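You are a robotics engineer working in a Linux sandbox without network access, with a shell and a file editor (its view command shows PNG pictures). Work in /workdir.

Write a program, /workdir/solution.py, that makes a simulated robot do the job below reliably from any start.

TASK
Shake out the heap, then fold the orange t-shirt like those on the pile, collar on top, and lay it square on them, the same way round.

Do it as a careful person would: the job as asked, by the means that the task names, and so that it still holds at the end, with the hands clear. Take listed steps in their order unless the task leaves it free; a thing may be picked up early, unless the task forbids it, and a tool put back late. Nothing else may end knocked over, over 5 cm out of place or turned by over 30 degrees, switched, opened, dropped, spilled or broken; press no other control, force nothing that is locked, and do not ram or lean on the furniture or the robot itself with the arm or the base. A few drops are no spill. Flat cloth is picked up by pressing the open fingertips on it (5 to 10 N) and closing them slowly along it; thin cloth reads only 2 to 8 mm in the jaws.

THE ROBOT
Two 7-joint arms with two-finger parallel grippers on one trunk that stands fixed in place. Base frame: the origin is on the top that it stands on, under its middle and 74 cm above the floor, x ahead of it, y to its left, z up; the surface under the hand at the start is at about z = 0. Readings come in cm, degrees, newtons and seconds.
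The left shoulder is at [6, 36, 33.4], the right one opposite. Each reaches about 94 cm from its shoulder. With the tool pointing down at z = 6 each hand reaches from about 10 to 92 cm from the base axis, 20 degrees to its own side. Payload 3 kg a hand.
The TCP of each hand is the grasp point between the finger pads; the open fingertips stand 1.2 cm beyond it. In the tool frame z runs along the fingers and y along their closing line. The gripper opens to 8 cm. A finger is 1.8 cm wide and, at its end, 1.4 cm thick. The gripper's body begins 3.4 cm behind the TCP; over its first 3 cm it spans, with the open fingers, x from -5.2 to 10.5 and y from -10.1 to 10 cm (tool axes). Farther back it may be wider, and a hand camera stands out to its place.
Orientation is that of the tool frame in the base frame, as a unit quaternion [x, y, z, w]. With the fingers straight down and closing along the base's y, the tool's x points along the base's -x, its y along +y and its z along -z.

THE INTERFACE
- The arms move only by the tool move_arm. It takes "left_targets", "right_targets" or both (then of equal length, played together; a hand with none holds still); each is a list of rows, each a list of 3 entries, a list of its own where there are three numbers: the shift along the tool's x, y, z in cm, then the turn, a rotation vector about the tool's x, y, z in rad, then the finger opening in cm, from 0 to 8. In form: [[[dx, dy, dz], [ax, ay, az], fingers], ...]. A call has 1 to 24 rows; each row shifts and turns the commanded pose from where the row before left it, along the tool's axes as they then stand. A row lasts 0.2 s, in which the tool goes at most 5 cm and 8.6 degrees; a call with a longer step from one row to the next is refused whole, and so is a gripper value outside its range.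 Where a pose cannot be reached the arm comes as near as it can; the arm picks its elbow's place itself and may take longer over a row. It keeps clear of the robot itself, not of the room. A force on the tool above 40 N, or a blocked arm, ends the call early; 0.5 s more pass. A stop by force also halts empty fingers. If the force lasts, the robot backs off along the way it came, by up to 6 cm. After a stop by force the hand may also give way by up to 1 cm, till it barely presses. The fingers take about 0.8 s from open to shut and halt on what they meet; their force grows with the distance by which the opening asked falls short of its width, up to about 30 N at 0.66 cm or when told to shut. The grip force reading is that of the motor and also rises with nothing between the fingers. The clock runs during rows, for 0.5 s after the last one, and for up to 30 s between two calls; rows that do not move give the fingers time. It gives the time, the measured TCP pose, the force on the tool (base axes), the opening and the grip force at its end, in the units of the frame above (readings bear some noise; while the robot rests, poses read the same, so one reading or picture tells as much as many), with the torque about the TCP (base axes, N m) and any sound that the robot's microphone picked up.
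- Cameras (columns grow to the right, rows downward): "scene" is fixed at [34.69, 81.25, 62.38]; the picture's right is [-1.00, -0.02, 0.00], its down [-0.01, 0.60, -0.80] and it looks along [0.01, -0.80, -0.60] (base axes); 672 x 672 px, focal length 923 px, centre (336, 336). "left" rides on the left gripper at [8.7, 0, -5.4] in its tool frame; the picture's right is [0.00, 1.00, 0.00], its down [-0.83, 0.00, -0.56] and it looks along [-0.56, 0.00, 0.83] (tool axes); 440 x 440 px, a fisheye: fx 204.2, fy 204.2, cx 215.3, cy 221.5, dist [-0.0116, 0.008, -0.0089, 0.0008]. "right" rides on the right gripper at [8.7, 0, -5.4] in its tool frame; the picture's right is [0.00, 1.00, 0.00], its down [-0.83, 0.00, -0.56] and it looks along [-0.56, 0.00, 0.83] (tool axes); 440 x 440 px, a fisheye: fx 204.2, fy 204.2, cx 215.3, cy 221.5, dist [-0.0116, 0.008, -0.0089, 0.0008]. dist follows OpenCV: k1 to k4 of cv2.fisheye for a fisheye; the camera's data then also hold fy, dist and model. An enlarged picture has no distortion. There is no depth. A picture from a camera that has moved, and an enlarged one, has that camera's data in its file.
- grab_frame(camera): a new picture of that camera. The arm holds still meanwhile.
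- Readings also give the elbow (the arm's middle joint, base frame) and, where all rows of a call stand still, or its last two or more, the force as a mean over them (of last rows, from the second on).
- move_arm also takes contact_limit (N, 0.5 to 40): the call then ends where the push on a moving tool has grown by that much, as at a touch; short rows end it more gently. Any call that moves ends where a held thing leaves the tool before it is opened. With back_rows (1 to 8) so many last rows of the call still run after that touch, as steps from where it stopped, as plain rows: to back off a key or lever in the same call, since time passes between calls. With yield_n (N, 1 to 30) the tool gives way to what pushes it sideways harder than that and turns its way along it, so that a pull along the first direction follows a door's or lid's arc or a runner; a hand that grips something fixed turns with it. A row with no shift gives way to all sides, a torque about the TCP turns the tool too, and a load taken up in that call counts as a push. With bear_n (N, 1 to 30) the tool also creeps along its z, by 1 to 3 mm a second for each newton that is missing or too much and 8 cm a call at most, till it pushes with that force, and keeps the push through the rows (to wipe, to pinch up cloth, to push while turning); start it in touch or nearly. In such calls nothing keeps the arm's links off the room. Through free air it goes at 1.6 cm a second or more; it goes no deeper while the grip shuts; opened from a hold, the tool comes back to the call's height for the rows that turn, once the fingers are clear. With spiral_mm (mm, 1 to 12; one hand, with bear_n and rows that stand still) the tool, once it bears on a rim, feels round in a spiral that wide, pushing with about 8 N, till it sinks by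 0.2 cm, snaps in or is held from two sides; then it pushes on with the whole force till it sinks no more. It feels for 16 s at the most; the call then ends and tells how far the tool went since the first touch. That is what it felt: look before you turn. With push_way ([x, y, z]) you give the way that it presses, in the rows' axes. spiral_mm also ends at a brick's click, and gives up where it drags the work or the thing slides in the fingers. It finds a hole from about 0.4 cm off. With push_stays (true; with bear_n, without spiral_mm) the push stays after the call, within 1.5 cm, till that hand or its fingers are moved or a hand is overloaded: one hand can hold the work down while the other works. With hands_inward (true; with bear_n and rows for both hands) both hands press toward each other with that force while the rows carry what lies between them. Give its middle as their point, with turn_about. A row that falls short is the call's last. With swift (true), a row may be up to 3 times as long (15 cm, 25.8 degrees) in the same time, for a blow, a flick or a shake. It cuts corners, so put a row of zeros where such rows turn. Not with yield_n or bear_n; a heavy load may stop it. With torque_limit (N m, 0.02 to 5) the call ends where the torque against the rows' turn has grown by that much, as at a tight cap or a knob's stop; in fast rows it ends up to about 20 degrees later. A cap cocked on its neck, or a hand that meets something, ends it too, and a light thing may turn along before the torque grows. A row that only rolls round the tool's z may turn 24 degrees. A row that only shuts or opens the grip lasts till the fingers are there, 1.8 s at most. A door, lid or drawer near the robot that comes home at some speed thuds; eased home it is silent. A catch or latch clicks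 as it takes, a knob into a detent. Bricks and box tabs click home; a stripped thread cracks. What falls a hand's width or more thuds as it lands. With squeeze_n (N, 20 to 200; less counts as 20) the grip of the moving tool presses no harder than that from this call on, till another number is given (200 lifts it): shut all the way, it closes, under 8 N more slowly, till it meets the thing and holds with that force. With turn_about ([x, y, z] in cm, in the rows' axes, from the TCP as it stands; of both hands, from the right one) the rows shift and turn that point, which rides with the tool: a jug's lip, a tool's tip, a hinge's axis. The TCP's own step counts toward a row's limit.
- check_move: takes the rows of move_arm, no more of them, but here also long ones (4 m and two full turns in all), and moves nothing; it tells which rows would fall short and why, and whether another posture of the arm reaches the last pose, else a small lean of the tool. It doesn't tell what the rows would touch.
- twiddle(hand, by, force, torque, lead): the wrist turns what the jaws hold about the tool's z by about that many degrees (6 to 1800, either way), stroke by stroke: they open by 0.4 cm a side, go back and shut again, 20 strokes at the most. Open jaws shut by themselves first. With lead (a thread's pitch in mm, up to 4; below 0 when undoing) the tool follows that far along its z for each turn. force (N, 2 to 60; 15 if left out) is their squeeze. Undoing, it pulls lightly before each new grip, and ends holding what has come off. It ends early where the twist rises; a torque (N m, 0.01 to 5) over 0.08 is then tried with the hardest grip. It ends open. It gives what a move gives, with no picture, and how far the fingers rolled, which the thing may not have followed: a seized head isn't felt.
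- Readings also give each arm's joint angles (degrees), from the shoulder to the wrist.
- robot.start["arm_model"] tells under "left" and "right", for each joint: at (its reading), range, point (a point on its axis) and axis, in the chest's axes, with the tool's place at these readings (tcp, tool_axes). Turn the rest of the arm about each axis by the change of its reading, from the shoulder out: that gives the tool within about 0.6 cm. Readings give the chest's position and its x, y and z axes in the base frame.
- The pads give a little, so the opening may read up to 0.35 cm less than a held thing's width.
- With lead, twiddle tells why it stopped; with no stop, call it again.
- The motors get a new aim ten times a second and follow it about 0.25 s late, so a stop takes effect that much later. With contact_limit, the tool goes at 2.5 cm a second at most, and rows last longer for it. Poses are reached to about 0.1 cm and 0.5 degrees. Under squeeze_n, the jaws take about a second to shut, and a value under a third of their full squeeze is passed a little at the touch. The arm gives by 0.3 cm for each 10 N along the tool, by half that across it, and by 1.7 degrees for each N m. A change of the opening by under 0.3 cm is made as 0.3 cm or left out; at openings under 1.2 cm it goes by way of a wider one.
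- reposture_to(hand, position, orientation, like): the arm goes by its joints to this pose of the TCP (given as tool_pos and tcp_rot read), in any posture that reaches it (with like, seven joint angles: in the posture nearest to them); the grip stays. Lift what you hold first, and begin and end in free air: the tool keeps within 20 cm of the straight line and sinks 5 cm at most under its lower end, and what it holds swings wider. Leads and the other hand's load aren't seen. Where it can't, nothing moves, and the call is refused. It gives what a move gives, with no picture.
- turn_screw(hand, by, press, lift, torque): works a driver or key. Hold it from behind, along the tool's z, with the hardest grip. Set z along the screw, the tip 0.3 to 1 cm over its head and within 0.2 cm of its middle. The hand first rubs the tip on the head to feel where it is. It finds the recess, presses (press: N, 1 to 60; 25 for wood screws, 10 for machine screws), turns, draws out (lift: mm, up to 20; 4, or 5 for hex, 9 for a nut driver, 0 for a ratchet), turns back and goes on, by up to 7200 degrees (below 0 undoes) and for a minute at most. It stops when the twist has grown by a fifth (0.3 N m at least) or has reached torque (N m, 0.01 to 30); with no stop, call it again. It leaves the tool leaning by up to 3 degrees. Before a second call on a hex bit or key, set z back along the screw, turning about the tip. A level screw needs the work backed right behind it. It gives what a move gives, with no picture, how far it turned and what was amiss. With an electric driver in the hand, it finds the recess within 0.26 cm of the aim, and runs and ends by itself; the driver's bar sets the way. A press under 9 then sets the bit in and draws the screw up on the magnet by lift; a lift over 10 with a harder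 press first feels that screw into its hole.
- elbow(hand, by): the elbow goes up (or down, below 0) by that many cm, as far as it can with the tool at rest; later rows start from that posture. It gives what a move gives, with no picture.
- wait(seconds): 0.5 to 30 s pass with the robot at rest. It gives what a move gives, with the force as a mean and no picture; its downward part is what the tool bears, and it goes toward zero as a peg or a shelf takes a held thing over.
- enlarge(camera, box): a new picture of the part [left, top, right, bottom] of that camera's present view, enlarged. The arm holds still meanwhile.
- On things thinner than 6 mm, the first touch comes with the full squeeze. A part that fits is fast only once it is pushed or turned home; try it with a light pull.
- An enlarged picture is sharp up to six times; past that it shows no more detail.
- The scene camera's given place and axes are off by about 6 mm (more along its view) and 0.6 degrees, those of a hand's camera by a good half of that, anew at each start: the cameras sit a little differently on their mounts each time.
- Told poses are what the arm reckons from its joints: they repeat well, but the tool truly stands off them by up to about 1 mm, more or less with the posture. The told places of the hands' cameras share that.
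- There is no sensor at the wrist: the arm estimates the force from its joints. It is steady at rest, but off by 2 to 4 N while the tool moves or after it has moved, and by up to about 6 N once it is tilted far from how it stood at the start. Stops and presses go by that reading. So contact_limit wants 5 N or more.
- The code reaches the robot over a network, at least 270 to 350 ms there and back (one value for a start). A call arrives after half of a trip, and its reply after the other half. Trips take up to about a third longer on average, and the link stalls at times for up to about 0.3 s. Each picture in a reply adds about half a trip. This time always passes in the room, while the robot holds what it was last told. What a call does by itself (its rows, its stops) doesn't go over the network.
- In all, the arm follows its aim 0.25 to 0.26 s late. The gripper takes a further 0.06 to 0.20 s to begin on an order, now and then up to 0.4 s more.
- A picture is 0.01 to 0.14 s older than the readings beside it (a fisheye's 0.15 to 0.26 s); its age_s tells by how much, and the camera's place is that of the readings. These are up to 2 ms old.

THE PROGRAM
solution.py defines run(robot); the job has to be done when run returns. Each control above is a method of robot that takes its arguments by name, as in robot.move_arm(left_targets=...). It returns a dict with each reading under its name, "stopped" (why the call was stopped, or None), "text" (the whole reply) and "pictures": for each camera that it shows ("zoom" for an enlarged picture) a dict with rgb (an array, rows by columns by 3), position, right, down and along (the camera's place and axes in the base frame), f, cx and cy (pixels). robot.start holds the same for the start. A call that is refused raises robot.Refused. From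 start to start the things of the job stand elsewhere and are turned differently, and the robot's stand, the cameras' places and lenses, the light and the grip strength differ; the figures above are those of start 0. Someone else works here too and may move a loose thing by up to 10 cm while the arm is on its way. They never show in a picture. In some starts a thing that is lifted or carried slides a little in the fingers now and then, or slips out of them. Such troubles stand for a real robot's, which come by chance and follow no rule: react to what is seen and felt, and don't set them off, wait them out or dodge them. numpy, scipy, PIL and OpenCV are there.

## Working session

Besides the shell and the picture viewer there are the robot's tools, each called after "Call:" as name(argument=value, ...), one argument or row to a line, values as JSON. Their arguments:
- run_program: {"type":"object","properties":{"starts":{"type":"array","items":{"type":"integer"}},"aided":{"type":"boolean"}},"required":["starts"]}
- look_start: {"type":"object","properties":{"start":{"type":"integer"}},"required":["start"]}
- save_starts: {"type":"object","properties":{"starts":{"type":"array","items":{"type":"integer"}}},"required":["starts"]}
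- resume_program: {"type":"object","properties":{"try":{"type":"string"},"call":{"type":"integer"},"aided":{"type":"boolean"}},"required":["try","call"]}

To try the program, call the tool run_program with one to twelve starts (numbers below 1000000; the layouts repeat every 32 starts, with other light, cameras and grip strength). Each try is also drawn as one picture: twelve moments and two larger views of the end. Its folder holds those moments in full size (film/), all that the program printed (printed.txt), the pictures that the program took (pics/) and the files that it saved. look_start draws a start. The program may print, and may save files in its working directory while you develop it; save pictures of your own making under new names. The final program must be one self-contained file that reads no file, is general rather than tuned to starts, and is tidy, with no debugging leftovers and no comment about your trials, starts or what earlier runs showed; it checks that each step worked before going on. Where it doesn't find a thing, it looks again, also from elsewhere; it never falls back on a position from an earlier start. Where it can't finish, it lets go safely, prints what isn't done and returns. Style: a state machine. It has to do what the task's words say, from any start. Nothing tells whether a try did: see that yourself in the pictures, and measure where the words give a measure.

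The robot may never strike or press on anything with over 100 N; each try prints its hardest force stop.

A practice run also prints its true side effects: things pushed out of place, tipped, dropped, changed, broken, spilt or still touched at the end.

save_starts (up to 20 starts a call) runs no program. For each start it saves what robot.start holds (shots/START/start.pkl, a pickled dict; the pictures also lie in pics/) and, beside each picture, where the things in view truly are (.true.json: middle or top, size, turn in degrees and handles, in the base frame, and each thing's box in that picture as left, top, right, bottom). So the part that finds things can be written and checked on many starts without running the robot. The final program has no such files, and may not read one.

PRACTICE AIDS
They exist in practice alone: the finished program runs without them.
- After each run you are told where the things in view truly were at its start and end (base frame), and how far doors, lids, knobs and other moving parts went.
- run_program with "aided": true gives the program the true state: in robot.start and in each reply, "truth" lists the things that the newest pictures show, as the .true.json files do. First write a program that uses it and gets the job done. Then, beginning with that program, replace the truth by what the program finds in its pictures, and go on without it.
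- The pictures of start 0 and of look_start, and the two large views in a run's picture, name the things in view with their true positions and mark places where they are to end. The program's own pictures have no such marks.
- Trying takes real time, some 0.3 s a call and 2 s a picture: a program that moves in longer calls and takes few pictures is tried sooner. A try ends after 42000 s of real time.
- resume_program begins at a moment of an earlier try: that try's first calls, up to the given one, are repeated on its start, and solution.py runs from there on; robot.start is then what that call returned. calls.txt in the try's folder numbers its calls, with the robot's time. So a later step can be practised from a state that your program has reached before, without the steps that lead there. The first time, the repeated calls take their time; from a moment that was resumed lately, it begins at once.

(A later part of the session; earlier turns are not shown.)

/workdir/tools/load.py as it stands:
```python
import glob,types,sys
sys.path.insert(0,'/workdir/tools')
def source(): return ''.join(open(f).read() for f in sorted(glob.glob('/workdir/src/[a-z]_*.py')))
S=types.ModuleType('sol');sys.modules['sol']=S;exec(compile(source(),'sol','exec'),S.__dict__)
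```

View /workdir/viz/a.png

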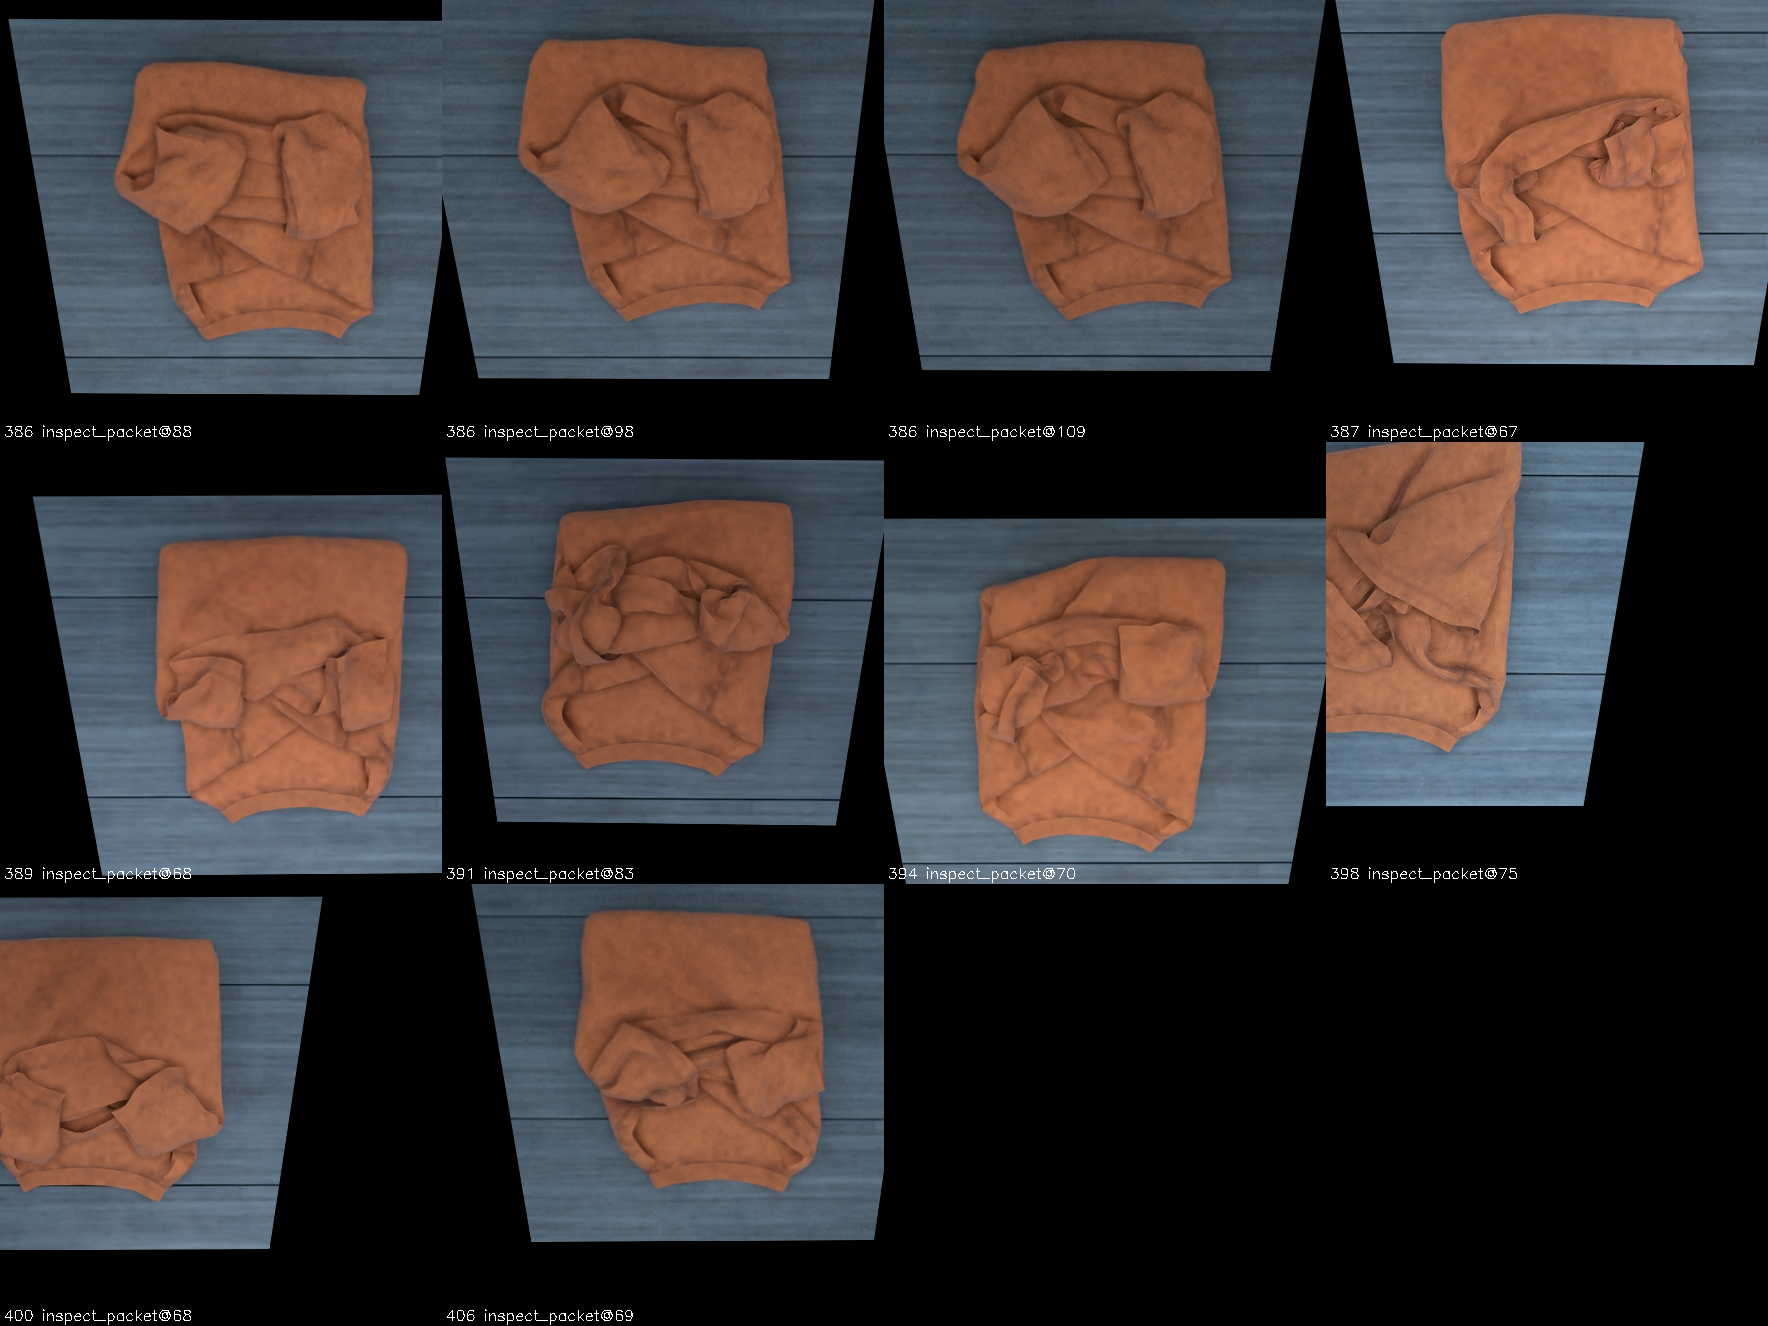

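```bash
cd /workdir; for s in 386 406 389 400; do echo == $s; grep -h "spread\|packet Box" runs/026_start$s/notes.txt | cut -c1-200 | tail -n +3; grep "fold_hem\| stack" runs/026_start$s/log.txt | cut -c1-230 | sed 's/F([^)]*)//g'; done
```

```text
== 386
   spread Spread(top=([18.3, -0.5]), down=([1., 0.]), length=40.69, collar_shows=True)
   spread Spread(top=([18.5, -0.6]), down=([1., 0.]), length=41.28, collar_shows=True)
   spread Spread(top=([18.5, -0.5]), down=([1., 0.]), length=41.35, collar_shows=True)
   packet Box(centre=([29.3,  0.1]), forward=([-1. , -0.2]), length=(22.19), width=(17.28))
   packet Box(centre=([31.2,  2.7]), forward=([-0.9, -0.3]), length=(22.94), width=(17.12))
   packet Box(centre=([31.2,  2.7]), forward=([-0.9, -0.3]), length=(22.50), width=(17.57))
68 fold_hem move_arm t=194.8 n=11 L(54.4,7.7,13.0) g3.54  J(19,19,10,128,12,28) R(53.6,-7.4,13.0) g3.51  J(28,18,2,131,39,27)  
69 fold_hem move_arm t=196.6 n=5 L(54.7,7.9,3.1) g3.54  J(22,34,6,121,7,28) R(53.9,-8.4,3.6) g3.51  J(20,33,6,122,47,33)  
70 fold_hem move_arm t=200.0 n=13 L(53.9,7.0,2.1) g0.24  J(24,35,7,121,7,26) R(54.4,-7.1,3.1) g0.0  J(21,34,6,120,47,33)  
76 fold_hem move_arm t=219.0 n=13 L(49.6,3.5,25.5) g5.79  J(29,3,7,127,6,47) R(45.6,-18.1,25.5) g5.79  J(48,-17,-27,149,3,43)  
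77 fold_hem move_arm t=222.5 n=12 L(56.1,7.0,12.9) g3.51  J(27,20,3,129,-4,20) R(55.0,-7.0,13.0) g3.48  J(48,20,-16,129,27,25)  
78 fold_hem move_arm t=224.8 n=6 L(55.9,7.8,3.3) g3.51  J(3,36,23,128,-6,8) R(54.6,-7.1,3.2) g3.48  J(54,35,-19,127,22,12)  
79 fold_hem move_arm t=228.2 n=13 L(55.3,6.7,2.5) g0.3  J(6,37,22,127,-6,7) R(55.5,-6.4,2.1) g0.51  J(53,38,-18,124,22,13)  
80 fold_hem move_arm t=231.8 n=14 L(30.4,6.3,4.1) g0.3  J(6,20,37,153,6,19) R(30.7,-7.0,4.1) g0.51  J(44,16,-0,151,89,32)  
81 fold_hem move_arm t=239.2 n=8 L(31.1,6.6,13.0) g2.49  J(-3,-1,50,153,25,37) R(31.4,-8.5,12.6) g2.52  J(43,-2,-2,159,69,35)  
89 stack move_arm t=259.0 n=17 L(37.1,9.0,13.0) g5.88  J(32,2,6,152,27,31) R(40.0,-5.0,12.9) g5.91  J(-1,12,35,141,41,40)  
90 stack move_arm t=260.8 n=5 L(37.6,9.1,3.5) g5.88  J(36,19,4,146,13,23) R(41.2,-7.0,3.9) g5.91  J(-9,31,36,138,58,32)  
91 stack move_arm t=264.1 n=13 L(34.6,8.6,1.9) g0.42  J(37,21,6,149,15,18) R(38.2,-6.8,3.5) g0.0  J(-10,31,39,142,64,29)  
99 stack move_arm t=284.1 n=21 L(38.0,12.7,13.0) g5.91  J(30,-0,4,154,27,33) R(42.8,-0.7,12.9) g6.0  J(10,19,29,129,15,45)  
100 stack move_arm t=285.9 n=5 L(38.6,12.6,3.6) g5.91  J(35,18,1,148,15,22) R(43.5,-1.6,3.6) g6.0  J(6,32,31,132,23,23)  
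101 stack move_arm t=289.2 n=13 L(35.9,11.8,2.0) g0.33  J(36,20,4,151,17,17) R(40.8,-2.1,3.1) g0.0  J(4,32,34,137,25,19)  
== 406
   spread Spread(top=([21.5, -1.3]), down=([1. , 0.1]), length=41.38, collar_shows=True)
   spread Spread(top=([21.5, -1.4]), down=([1. , 0.1]), length=41.38, collar_shows=True)
   packet Box(centre=([31.9, -0.4]), forward=([-1. , -0.1]), length=(22.07), width=(17.62))
   packet Box(centre=([ 55.2, -40.5]), forward=([1., 0.]), length=(21.91), width=(18.95))
59 fold_hem move_arm t=168.8 n=11 L(60.0,7.9,12.9) g3.48  J(29,24,-2,121,16,27) R(59.9,-6.0,12.8) g3.48  J(22,29,2,111,38,46)  
60 fold_hem move_arm t=170.7 n=5 L(60.0,8.3,3.3) g3.48  J(25,37,2,115,20,24) R(60.7,-6.7,3.6) g3.48  J(22,42,1,103,33,46)  
61 fold_hem move_arm t=174.2 n=13 L(59.7,7.0,1.5) g0.27  J(26,40,2,114,20,23) R(60.5,-5.1,1.9) g0.46  J(23,45,2,101,34,45)  
62 fold_hem move_arm t=178.3 n=15 L(31.2,5.9,4.1) g0.27  J(24,18,21,149,48,25) R(32.1,-7.2,4.1) g0.44  J(22,20,14,146,56,40)  
63 fold_hem move_arm t=181.3 n=8 L(32.2,6.7,12.8) g2.45  J(23,1,19,152,40,39) R(33.5,-8.4,12.4) g2.55  J(20,6,12,148,48,51)  
70 stack move_arm t=199.8 n=19 L(40.3,8.2,13.0) g6.16  J(53,6,-16,146,29,34) R(42.3,-6.3,13.0) g6.0  J(35,9,2,142,34,33)  
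71 stack move_arm t=202.5 n=5 L(40.7,8.2,3.6) g6.16  J(57,23,-17,140,29,28) R(42.9,-7.4,4.0) g6.0  J(30,24,4,136,50,31)  
72 stack move_arm t=206.5 n=13 L(37.7,7.8,1.9) g0.49  J(58,24,-13,143,32,24) R(39.9,-6.9,2.3) g0.65  J(30,25,8,139,55,27)  
73 stack move_arm t=212.3 n=24 L(63.6,-30.5,28.4) g0.44  J(57,51,-11,65,26,23) R(66.1,-45.1,28.7) g0.61  J(15,5,-24,128,42,24)  
74 stack move_arm t=217.0 n=16 L(46.3,-33.0,7.3) g0.44  J(67,57,-10,75,26,30) R(48.4,-47.8,7.5) g0.51  J(27,18,-40,152,-21,7)  
75 stack move_arm t=220.2 n=8 L(46.1,-31.9,16.2) g3.55  J(69,46,-13,82,26,35) R(48.1,-47.1,16.2) g3.48  J(37,-4,-52,152,-38,27)  
== 389
   spread Spread(top=([15.8, -2.8]), down=([1. , 0.1]), length=42.86, collar_shows=True)
   spread Spread(top=([15.9, -2.9]), down=([1. , 0.1]), length=43.27, collar_shows=True)
   packet Box(centre=([26.8, -1.7]), forward=([-1. , -0.1]), length=(21.56), width=(18.15))
   packet Box(centre=([ 36.4, -43.9]), forward=([ 1. , -0.2]), length=(21.63), width=(18.60))
59 fold_hem move_arm t=158.7 n=10 L(54.9,7.5,12.9) g3.47  J(32,20,-3,127,20,30) R(54.6,-7.9,13.0) g3.5  J(42,19,-12,128,35,31)  
60 fold_hem move_arm t=160.5 n=5 L(54.8,8.0,3.2) g3.47  J(29,32,2,125,24,19) R(55.0,-8.8,3.4) g3.5  J(34,34,-8,119,48,37)  
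61 fold_hem move_arm t=163.9 n=13 L(54.4,6.9,1.6) g0.23  J(30,35,2,124,25,18) R(55.2,-7.3,1.8) g0.3  J(34,37,-7,116,49,36)  
62 fold_hem move_arm t=167.7 n=14 L(25.4,5.0,4.1) g0.23  J(38,15,17,154,50,23) R(26.4,-9.4,4.1) g0.3  J(39,14,4,156,74,36)  
63 fold_hem move_arm t=180.4 n=8 L(26.4,5.6,12.8) g2.53  J(36,-3,15,157,39,37) R(27.7,-10.5,12.5) g2.51  J(37,-5,1,161,56,44)  
69 stack move_arm t=193.3 n=17 L(35.5,6.2,12.9) g5.89  J(29,3,15,150,19,33) R(36.6,-8.7,13.1) g5.91  J(57,1,-17,152,29,31)  
70 stack move_arm t=195.2 n=5 L(35.9,6.3,3.6) g5.89  J(32,20,11,146,8,22) R(37.3,-9.7,4.0) g5.91  J(52,19,-14,145,66,33)  
71 stack move_arm t=198.6 n=13 L(33.1,6.1,2.0) g0.83  J(33,22,13,148,9,17) R(34.0,-9.0,2.2) g0.74  J(52,21,-10,148,74,30)  
72 stack move_arm t=204.2 n=23 L(50.5,-38.1,27.7) g0.76  J(47,49,16,69,-10,27) R(48.8,-53.1,28.4) g0.74  J(33,-18,-55,137,-12,56)  
73 stack move_arm t=207.7 n=12 L(30.6,-35.5,7.5) g0.76  J(59,51,14,86,-9,30) R(29.0,-50.8,7.3) g0.74  J(55,-10,-97,165,-2,34)  
74 stack move_arm t=210.3 n=8 L(30.6,-34.8,16.4) g3.47  J(57,41,16,90,-8,36) R(29.5,-51.8,16.1) g3.52  J(14,-28,-59,162,-17,55)  
== 400
   spread Spread(top=([20.2, 12.8]), down=([ 1., -0.]), length=42.89, collar_shows=True)
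   spread Spread(top=([20.5, 12.7]), down=([ 1., -0.]), length=43.05, collar_shows=True)
   packet Box(centre=([30.9, 12.3]), forward=([-1.,  0.]), length=(19.86), width=(17.98))
   packet Box(centre=([ 47.5, -25.9]), forward=([ 1. , -0.3]), length=(19.77), width=(19.92))
59 fold_hem move_arm t=164.1 n=11 L(60.1,19.9,13.0) g3.45  J(12,21,3,122,15,41) R(61.0,5.2,12.9) g3.48  J(36,34,-0,106,30,27)  
60 fold_hem move_arm t=166.0 n=5 L(60.5,20.6,3.4) g3.45  J(6,34,8,120,24,30) R(60.8,4.5,3.4) g3.48  J(41,45,-3,105,30,15)  
61 fold_hem move_arm t=169.6 n=13 L(60.7,19.0,1.8) g0.28  J(7,37,8,118,24,28) R(60.6,6.0,2.0) g0.5  J(42,47,-3,103,30,14)  
62 fold_hem move_arm t=173.9 n=16 L(28.6,19.7,4.2) g0.25  J(14,10,14,162,46,32) R(28.6,5.7,4.1) g0.5  J(34,26,28,141,60,7)  
63 fold_hem move_arm t=181.5 n=8 L(29.9,20.4,12.7) g2.45  J(12,-10,11,164,34,49) R(29.1,4.7,12.9) g2.5  J(36,8,24,147,49,20)  
69 stack move_arm t=195.2 n=17 L(39.5,19.6,13.0) g5.95  J(27,-3,-3,156,15,34) R(39.0,4.6,13.0) g5.97  J(43,15,7,133,10,32)  
70 stack move_arm t=197.5 n=7 L(39.8,20.5,3.7) g5.95  J(21,16,2,152,60,26) R(39.9,3.3,4.2) g5.97  J(20,30,26,132,49,22)  
71 stack move_arm t=201.5 n=13 L(36.7,19.8,2.0) g0.8  J(21,18,6,154,68,22) R(36.6,4.5,2.0) g0.75  J(20,34,30,133,53,16)  
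72 stack move_arm t=205.9 n=13 L(39.8,10.4,26.5) g0.8  J(27,-18,9,149,9,46) R(38.6,-4.8,26.6) g0.75  J(41,-14,1,147,11,41)  
73 stack move_arm t=209.3 n=12 L(61.2,-21.6,26.3) g0.75  J(47,38,2,80,-31,41) R(57.5,-36.2,26.7) g0.75  J(22,-0,-26,129,18,54)  
74 stack move_arm t=212.9 n=13 L(43.7,-16.8,7.6) g0.75  J(37,37,17,111,-9,26) R(39.9,-31.9,7.4) g0.75  J(26,6,-19,159,28,27)  
75 stack move_arm t=215.6 n=8 L(43.6,-16.3,16.4) g3.48  J(34,27,21,113,-5,34) R(40.3,-32.5,16.3) g3.55  J(27,-13,-26,159,7,42)  
```

```bash
cd /workdir; grep -h "^69 \|^70 \|^78 \|^79 \|^90 \|^91 \|^100 \|^101 " runs/026_start386/log.txt | cut -c1-230; echo; for s in 406:60:61:71:72 389:60:61:70:71 394:61:62:72:73 387:59:60:69:70; do IFS=: read a b c d e <<< $s; grep -h "^$b \|^$c \|^$d \|^$e " runs/026_start$a/log.txt | cut -c1-230; echo; done; grep -B1 -A0 "g0.0 \|g0.0[0-7] " runs/026_start39[35]/log.txt | grep fold_side | cut -c1-240
```

```text
69 fold_hem move_arm t=196.6 n=5 L(54.7,7.9,3.1) g3.54 F(-0.2,3.6,2.6) J(22,34,6,121,7,28) R(53.9,-8.4,3.6) g3.51 F(1.5,-0.9,3.0) J(20,33,6,122,47,33)  
70 fold_hem move_arm t=200.0 n=13 L(53.9,7.0,2.1) g0.24 F(0.4,3.8,2.7) J(24,35,7,121,7,26) R(54.4,-7.1,3.1) g0.0 F(0.9,-2.0,1.1) J(21,34,6,120,47,33)  
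78 fold_hem move_arm t=224.8 n=6 L(55.9,7.8,3.3) g3.51 F(-2.4,1.7,0.8) J(3,36,23,128,-6,8) R(54.6,-7.1,3.2) g3.48 F(1.3,1.6,2.4) J(54,35,-19,127,22,12)  
79 fold_hem move_arm t=228.2 n=13 L(55.3,6.7,2.5) g0.3 F(1.6,2.8,0.3) J(6,37,22,127,-6,7) R(55.5,-6.4,2.1) g0.51 F(0.8,-0.3,1.5) J(53,38,-18,124,22,13)  
90 stack move_arm t=260.8 n=5 L(37.6,9.1,3.5) g5.88 F(-1.4,2.0,-1.2) J(36,19,4,146,13,23) R(41.2,-7.0,3.9) g5.91 F(-0.2,-2.0,-0.2) J(-9,31,36,138,58,32)  
91 stack move_arm t=264.1 n=13 L(34.6,8.6,1.9) g0.42 F(-0.4,1.6,3.7) J(37,21,6,149,15,18) R(38.2,-6.8,3.5) g0.0 F(1.3,-4.2,0.5) J(-10,31,39,142,64,29)  
100 stack move_arm t=285.9 n=5 L(38.6,12.6,3.6) g5.91 F(-1.2,3.8,1.1) J(35,18,1,148,15,22) R(43.5,-1.6,3.6) g6.0 F(1.0,-2.9,2.6) J(6,32,31,132,23,23)  
101 stack move_arm t=289.2 n=13 L(35.9,11.8,2.0) g0.33 F(-1.1,3.3,1.1) J(36,20,4,151,17,17) R(40.8,-2.1,3.1) g0.0 F(2.0,-1.2,0.2) J(4,32,34,137,25,19)  

60 fold_hem move_arm t=170.7 n=5 L(60.0,8.3,3.3) g3.48 F(2.5,-0.5,-1.7) J(25,37,2,115,20,24) R(60.7,-6.7,3.6) g3.48 F(-0.7,-1.2,-0.9) J(22,42,1,103,33,46)  
61 fold_hem move_arm t=174.2 n=13 L(59.7,7.0,1.5) g0.27 F(1.9,1.0,0.7) J(26,40,2,114,20,23) R(60.5,-5.1,1.9) g0.46 F(1.4,-3.6,1.6) J(23,45,2,101,34,45)  
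71 stack move_arm t=202.5 n=5 L(40.7,8.2,3.6) g6.16 F(2.3,-0.6,-0.7) J(57,23,-17,140,29,28) R(42.9,-7.4,4.0) g6.0 F(0.6,-1.1,0.0) J(30,24,4,136,50,31)  
72 stack move_arm t=206.5 n=13 L(37.7,7.8,1.9) g0.49 F(3.0,1.2,4.1) J(58,24,-13,143,32,24) R(39.9,-6.9,2.3) g0.65 F(0.2,-1.1,2.5) J(30,25,8,139,55,27)  

60 fold_hem move_arm t=160.5 n=5 L(54.8,8.0,3.2) g3.47 F(0.5,-0.1,-0.3) J(29,32,2,125,24,19) R(55.0,-8.8,3.4) g3.5 F(-0.6,0.7,1.0) J(34,34,-8,119,48,37)  
61 fold_hem move_arm t=163.9 n=13 L(54.4,6.9,1.6) g0.23 F(0.1,1.0,2.6) J(30,35,2,124,25,18) R(55.2,-7.3,1.8) g0.3 F(-0.6,-2.0,-0.2) J(34,37,-7,116,49,36)  
70 stack move_arm t=195.2 n=5 L(35.9,6.3,3.6) g5.89 F(1.8,1.2,-0.2) J(32,20,11,146,8,22) R(37.3,-9.7,4.0) g5.91 F(1.3,-0.3,-0.5) J(52,19,-14,145,66,33)  
71 stack move_arm t=198.6 n=13 L(33.1,6.1,2.0) g0.83 F(1.2,0.4,3.0) J(33,22,13,148,9,17) R(34.0,-9.0,2.2) g0.74 F(0.8,-0.1,1.3) J(52,21,-10,148,74,30)  

61 fold_hem move_arm t=163.3 n=7 L(50.0,10.9,3.5) g3.46 F(-4.2,1.4,0.1) J(20,28,7,131,42,29) R(50.1,-5.4,3.1) g3.49 F(0.6,0.6,1.8) J(44,30,-5,131,41,10)  
62 fold_hem move_arm t=166.7 n=13 L(50.2,9.6,2.1) g0.61 F(-2.2,1.8,1.9) J(21,31,8,128,43,27) R(49.5,-4.4,2.0) g0.25 F(1.7,-1.1,2.7) J(44,32,-3,130,42,9)  
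72 stack move_arm t=197.1 n=6 L(35.6,10.1,3.6) g6.16 F(-1.5,1.8,-1.1) J(54,18,-11,148,16,26) R(34.7,-5.8,4.2) g5.89 F(0.2,0.9,2.9) J(20,20,22,146,66,24)  
73 stack move_arm t=200.5 n=13 L(32.8,10.5,2.1) g0.29 F(-1.0,1.1,5.1) J(54,19,-8,152,18,21) R(31.8,-5.0,3.6) g0.58 F(2.6,2.2,0.6) J(21,20,26,148,73,20)  

59 fold_hem move_arm t=158.3 n=5 L(59.3,10.7,3.2) g3.53 F(-0.2,-0.5,-1.3) J(26,35,-0,119,24,23) R(59.7,-5.4,3.3) g3.47 F(-0.7,0.9,-0.8) J(27,42,-2,104,37,46)  
60 fold_hem move_arm t=161.7 n=13 L(58.7,9.7,1.7) g0.41 F(-0.6,0.4,0.4) J(26,37,1,118,24,21) R(59.6,-3.7,1.8) g0.27 F(-1.1,-0.8,1.4) J(28,44,-1,102,38,45)  
69 stack move_arm t=184.1 n=5 L(41.7,9.8,3.5) g5.96 F(-1.0,0.4,-2.3) J(16,23,17,141,-3,26) R(43.7,-5.3,3.6) g6.15 F(-1.0,0.8,1.6) J(41,26,-2,134,24,27)  
70 stack move_arm t=187.5 n=13 L(38.9,9.4,2.0) g0.76 F(2.1,-2.4,2.6) J(18,24,18,144,-4,20) R(40.7,-5.5,2.1) g0.64 F(1.6,1.4,2.7) J(41,26,1,138,27,23)  

runs/026_start393/log.txt-55 fold_side move_arm t=156.2 n=6 L(49.5,10.3,2.5) g3.5 F(0.4,0.9,1.1) J(49,30,-18,140,-19,-2) R(26.1,17.1,2.5) g3.5 F(0.6,-0.2,-0.1) J(-77,-39,150,125,-4,16)  
runs/026_start393/log.txt:56 fold_side move_arm t=159.7 n=13 L(49.8,8.7,1.7) g0.36 F(1.1,-0.5,1.3) J(50,32,-18,138,-18,-2) R(26.6,15.5,1.7) g0.0 F(0.6,2.2,1.7) J(-77,-40,150,127,-4,13)  
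runs/026_start395/log.txt-65 fold_side move_arm t=177.6 n=6 L(44.0,13.6,2.8) g3.5 F(-0.2,-0.3,1.3) J(59,26,-30,147,-46,-1) R(21.6,21.1,2.5) g3.5 F(-0.1,-0.5,0.5) J(-75,-41,153,118,7,23)  
runs/026_start395/log.txt:66 fold_side move_arm t=181.0 n=13 L(44.4,12.1,2.0) g0.37 F(-0.5,-1.0,1.6) J(58,28,-28,145,-44,-1) R(22.0,19.5,1.6) g0.0 F(-1.1,1.1,2.4) J(-75,-41,153,121,7,20)  
```

```bash
cd /workdir; cat tools/x_self.py; head -3 runs/024_start3/notes.txt; grep -c . runs/024_start3/notes.txt; sed -n 60,80p runs/026_start395/log.txt | cut -c1-250
```

```text
def setup(job, spy):
    A = job.arms
    def rows(h, poses):
        p, R = A.place(h), A.axes(h); out = []
        for q, Q in poses:
            out.append([(R.T @ (q - p)).tolist(), Rotation.from_matrix(R.T @ Q).as_rotvec().tolist(), 3.0]); p, R = q, Q
        return out
    def survey():
        job.room.wall = 75
        A.move([{h: job.lookout((32, SIDE[h] * 22)) for h in HANDS}])
        for x, y, z in ((23, -2, 4), (23, -2, 14), (42, 0, 4), (60, 0, 3), (42, -35, 8)):
            for yaws, lean in (((-90, 90), 0), ((-90, 90), 8), ((35, 35), 0), ((35, 35), 10), ((-35, -35), 10), ((0, 0), 0), ((0, 0), 15)):
                T = {}
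                seps = [30, 30] + list(np.arange(25, 8, -1.0))
                for h, yaw in zip(HANDS, yaws):
                    Q = attitude(yaw, (0, SIDE[h] * lean))
                    T[h + '_targets'] = rows(h, [(vec(x, y + SIDE[h] * s / 2, z + 15 * (k == 0)), Q) for k, s in enumerate(seps)])
                r = spy.check_move(**T)
                m = re.findall(r'row (\d+)', r['text'])
                first = min(map(int, m)) if m else None
                model = [s for s in seps if job.room.strain('left', Aim(vec(x, y + s / 2, z), yaws[0], 3), job.room.hand_balls('right', vec(x, y - s / 2, z), attitude(yaws[1], (0, -lean))))[np.argmin(np.linalg.norm(LEANS - (0, lean), axis=1))] < IMPOSSIBLE]
                say((x, y, z), yaws, lean, 'first bad sep', first and seps[first - 1], 'model min', min(model, default=None), r['text'][:150].replace('\n', ' '))
        raise Stop
    job.survey = survey
own right -36 7.4 90 (0, -10) first bad x 30.0 right hand would fall short: row 6, 7, 8, 9, 10, 11, 12, 13, 14, 15, 16, 17, 18, 19, 20, 21, 22, 23, 24 (row 6: joint 4 at its end
own right -36 7.4 90 (15, -10) first bad x 25.0 right hand would fall short: row 11, 12, 13, 14, 15, 16, 17, 18, 19, 20, 21, 22, 23, 24 (row 11: joint 4 at its end (1 is at the s
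own right -36 7.4 90 (30, -10) first bad x 23.0 right hand would fall short: row 13, 14, 15, 16, 17, 18, 19, 20, 21, 22, 23, 24 (row 13: the arm would meet the robot's body; shor
54
81 fold_side reposture_to t=219.5 n=0 L(36.1,51.2,38.2) g7.99 F(-0.4,-1.3,0.0) J(-6,-35,-16,142,-12,82) R(25.1,22.3,13.2) g3.5 F(-1.4,-1.0,-0.2) J(47,29,26,113,-19,41)  
82 fold_side move_arm t=221.5 n=5 L(36.0,51.2,38.2) g7.99 F(-0.5,-0.9,-0.1) J(-6,-35,-16,142,-12,82) R(25.1,22.2,2.3) g3.5 F(-0.1,0.1,-0.3) J(52,42,19,110,-25,32)  
83 fold_side move_arm t=225.0 n=13 L(36.0,51.2,38.2) g7.99 F(-0.8,-1.0,-0.1) J(-6,-35,-16,142,-12,82) R(25.1,20.7,1.5) g0.24 F(-0.4,2.4,2.5) J(52,41,18,113,-26,30)  
84 fold_side move_arm t=227.8 n=10 L(36.0,51.2,38.2) g7.99 F(-0.9,-1.0,0.7) J(-6,-35,-16,142,-12,82) R(25.1,-4.0,2.5) g0.24 F(0.6,0.7,1.0) J(35,20,19,151,-21,23)  
85 fold_side move_arm t=230.5 n=8 L(36.0,51.2,38.2) g7.99 F(-1.1,-1.1,0.3) J(-6,-35,-16,142,-12,82) R(25.4,-3.6,11.5) g3.03 F(-0.6,1.2,-1.6) J(30,2,29,153,-3,37)  
86 inspect_sides move_arm t=234.8 n=13 L(34.6,-0.5,38.2) g7.99 F(0.1,-0.7,-0.2) J(15,-15,31,124,15,76) R(36.1,-29.5,38.0) g7.96 F(0.5,0.8,-1.3) J(12,-39,-1,146,1,83)  
87 inspect_sides reposture_to t=237.7 n=0 L(34.6,-0.5,38.2) g7.99 F(0.4,0.5,-0.1) J(55,-13,-6,124,7,75) R(36.1,-29.5,38.0) g7.96 F(0.5,0.9,-1.3) J(12,-39,-1,146,1,83)  
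90 fold_side move_arm t=242.1 n=9 L(26.2,-22.0,13.1) g3.5 F(0.0,0.4,1.1) J(64,27,6,113,-4,40) R(36.0,-50.9,38.0) g7.96 F(-0.1,-0.1,0.4) J(0,-36,-20,142,-14,83)  
91 fold_side move_arm t=244.0 n=5 L(26.1,-22.0,2.3) g3.5 F(-1.0,-1.0,1.4) J(67,40,4,111,-5,29) R(36.0,-50.9,37.9) g7.96 F(-0.1,-0.1,0.4) J(0,-37,-20,142,-14,83)  
92 fold_side move_arm t=247.4 n=13 L(26.1,-20.3,1.5) g0.31 F(0.9,-2.0,0.9) J(67,39,3,114,-5,26) R(36.0,-50.9,37.9) g7.96 F(-0.4,-0.1,0.3) J(0,-37,-20,142,-14,83)  
93 fold_side move_arm t=249.9 n=8 L(24.9,3.2,2.9) g0.31 F(0.9,-1.2,2.2) J(57,18,2,151,-3,22) R(36.0,-50.9,38.0) g7.96 F(-0.8,0.4,-0.1) J(0,-37,-20,142,-14,83)  
94 fold_side move_arm t=252.5 n=8 L(25.1,2.7,11.9) g3.03 F(2.1,-1.0,-1.1) J(56,2,4,152,-1,37) R(36.0,-50.9,37.9) g7.96 F(-0.2,0.6,-0.1) J(0,-36,-20,142,-14,83)  
95 inspect_sides move_arm t=255.6 n=7 L(34.6,0.2,37.8) g7.96 F(0.7,-0.8,1.6) J(52,-13,-4,125,7,75) R(36.0,-28.9,37.9) g7.96 F(0.6,0.1,-0.3) J(11,-39,1,146,2,83)  
```

```bash
cd /workdir; ls runs/026_start395/state*; python3 tools/replan.py 026_start395 71 | cut -c1-250;  python3 tools/replan.py 026_start395 75 | cut -c1-250
```

```text
runs/026_start395/state0.pkl
runs/026_start395/state16.pkl
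runs/026_start395/state20.pkl
runs/026_start395/state27.pkl
runs/026_start395/state30.pkl
runs/026_start395/state33.pkl
runs/026_start395/state35.pkl
runs/026_start395/state39.pkl
runs/026_start395/state46.pkl
runs/026_start395/state5.pkl
runs/026_start395/state50.pkl
runs/026_start395/state59.pkl
runs/026_start395/state62.pkl
runs/026_start395/state66.pkl
runs/026_start395/state68.pkl
runs/026_start395/state71.pkl
runs/026_start395/state72.pkl
runs/026_start395/state75.pkl
runs/026_start395/state76.pkl
runs/026_start395/state79.pkl
runs/026_start395/state8.pkl
runs/026_start395/state85.pkl
runs/026_start395/state89.pkl
runs/026_start395/state94.pkl
runs/026_start395/state97.pkl
fold_side
   l [34.4 -0.6 38. ] cam -180 lean [10. -0.] g 8.0 n 24 | r [29.   3.7 22. ] cam -73 lean [-41.1  13.5] g 4.9 n 24 
   l [44.9 13.  13. ] cam 177 lean [-15. -20.] g 3.5 n 23 | r [25.  22.3 13. ] cam -8 lean [-45. -15.] g 3.5 n 23 
   l [44.1 12.8  2.8] cam 179 lean [-20.  -5.] g 3.5 n 6 | r [23.4 22.1  2.8] cam -2 lean [-40.  -5.] g 3.5 n 6 
   l [44.1 11.2  3.3] cam 179 lean [-20.  -5.] g 0.0 n 13 | r [23.4 20.5  3.3] cam -2 lean [-40.  -5.] g 0.0 n 13 {'bear_n': 7.0}
fold_side
   l [34.5 -0.5 38. ] cam 180 lean [10. -0.] g 8.0 n 23 | r [27.4  3.9 21.9] cam -69 lean [-28.1  19.8] g 5.0 n 23 
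   l [44.8 13.  13. ] cam 179 lean [-15. -10.] g 3.5 n 22 | r [22.7 22.4 13. ] cam -9 lean [-40. -20.] g 3.5 n 22 
   l [44.4 12.8  2.7] cam 180 lean [-10.  -5.] g 3.5 n 6 | r [21.5 22.2  2.8] cam -2 lean [-30.  -5.] g 3.5 n 6 
   l [44.4 11.2  3.2] cam 180 lean [-10.  -5.] g 0.0 n 13 | r [21.5 20.6  3.3] cam -2 lean [-30.  -5.] g 0.0 n 13 {'bear_n': 7.0}Traceback (most recent call last):
  File "/workdir/tools/replan.py", line 32, in <module>
    job,st=job_at(sys.argv[1],sys.argv[2]);print(st);print(getattr(job,sys.argv[3] if len(sys.argv)>3 else st)())
                                                           ~~~~~~~~~~~~~~~~~~~~~~~~~~~~~~~~~~~~~~~~~~~~~~~~~~~^^
  File "sol", line 1151, in fold_side
  File "sol", line 943, in carry
  File "sol", line 638, in move
  File "sol", line 632, in plan
sol.Trouble: the left hand has no room for its next move
Traceback (most recent call last):
  File "/workdir/tools/replan.py", line 32, in <module>
    job,st=job_at(sys.argv[1],sys.argv[2]);print(st);print(getattr(job,sys.argv[3] if len(sys.argv)>3 else st)())
                                                           ~~~~~~~~~~~~~~~~~~~~~~~~~~~~~~~~~~~~~~~~~~~~~~~~~~~^^
  File "sol", line 1151, in fold_side
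  File "sol", line 943, in carry
  File "sol", line 638, in move
  File "sol", line 632, in plan
sol.Trouble: the left hand has no room for its next move
```

```bash
cd /workdir; python3 tools/rows.py 026 395 s=9 box=6,54,-26,26 tags=inspect_sides per=3 grid=0 tail=1; tail -12 runs/026_start395/notes.txt | cut -c1-200
```

```text
(432, 1404, 3)
   open 0.82 top 3.7 neck [12.9, -0.5, 0.4]
== fold_side call 79 t 212.4 real 3280
== inspect_sides call 85 t 230.5 real 3561
   spread Spread(top=([11.7, -0.6]), down=([1., 0.]), length=37.54, collar_shows=True)
   cuffs [array([13.5,  8. ]), array([13.5, 22.9])] over [array([], dtype=float64), array([13.5, 22.9, 33.1, 16. ])]
   open 0.63 top 4.7 neck [12.8, -0.6, 0.2]
== fold_side call 89 t 237.7 real 3601
== inspect_sides call 94 t 252.5 real 3928
   spread Spread(top=([11.7, -0.7]), down=([ 1., -0.]), length=37.41, collar_shows=True)
   cuffs [array([13.4,  8.8]), array([13.4,  8.1])] over [array([33.1, 12.2]), array([33.2, 11.1])]
   open 0.46 top 4.7 neck [12.8, -0.6, 0.2]
== fold_side call 97 t 255.6 real 3951
```

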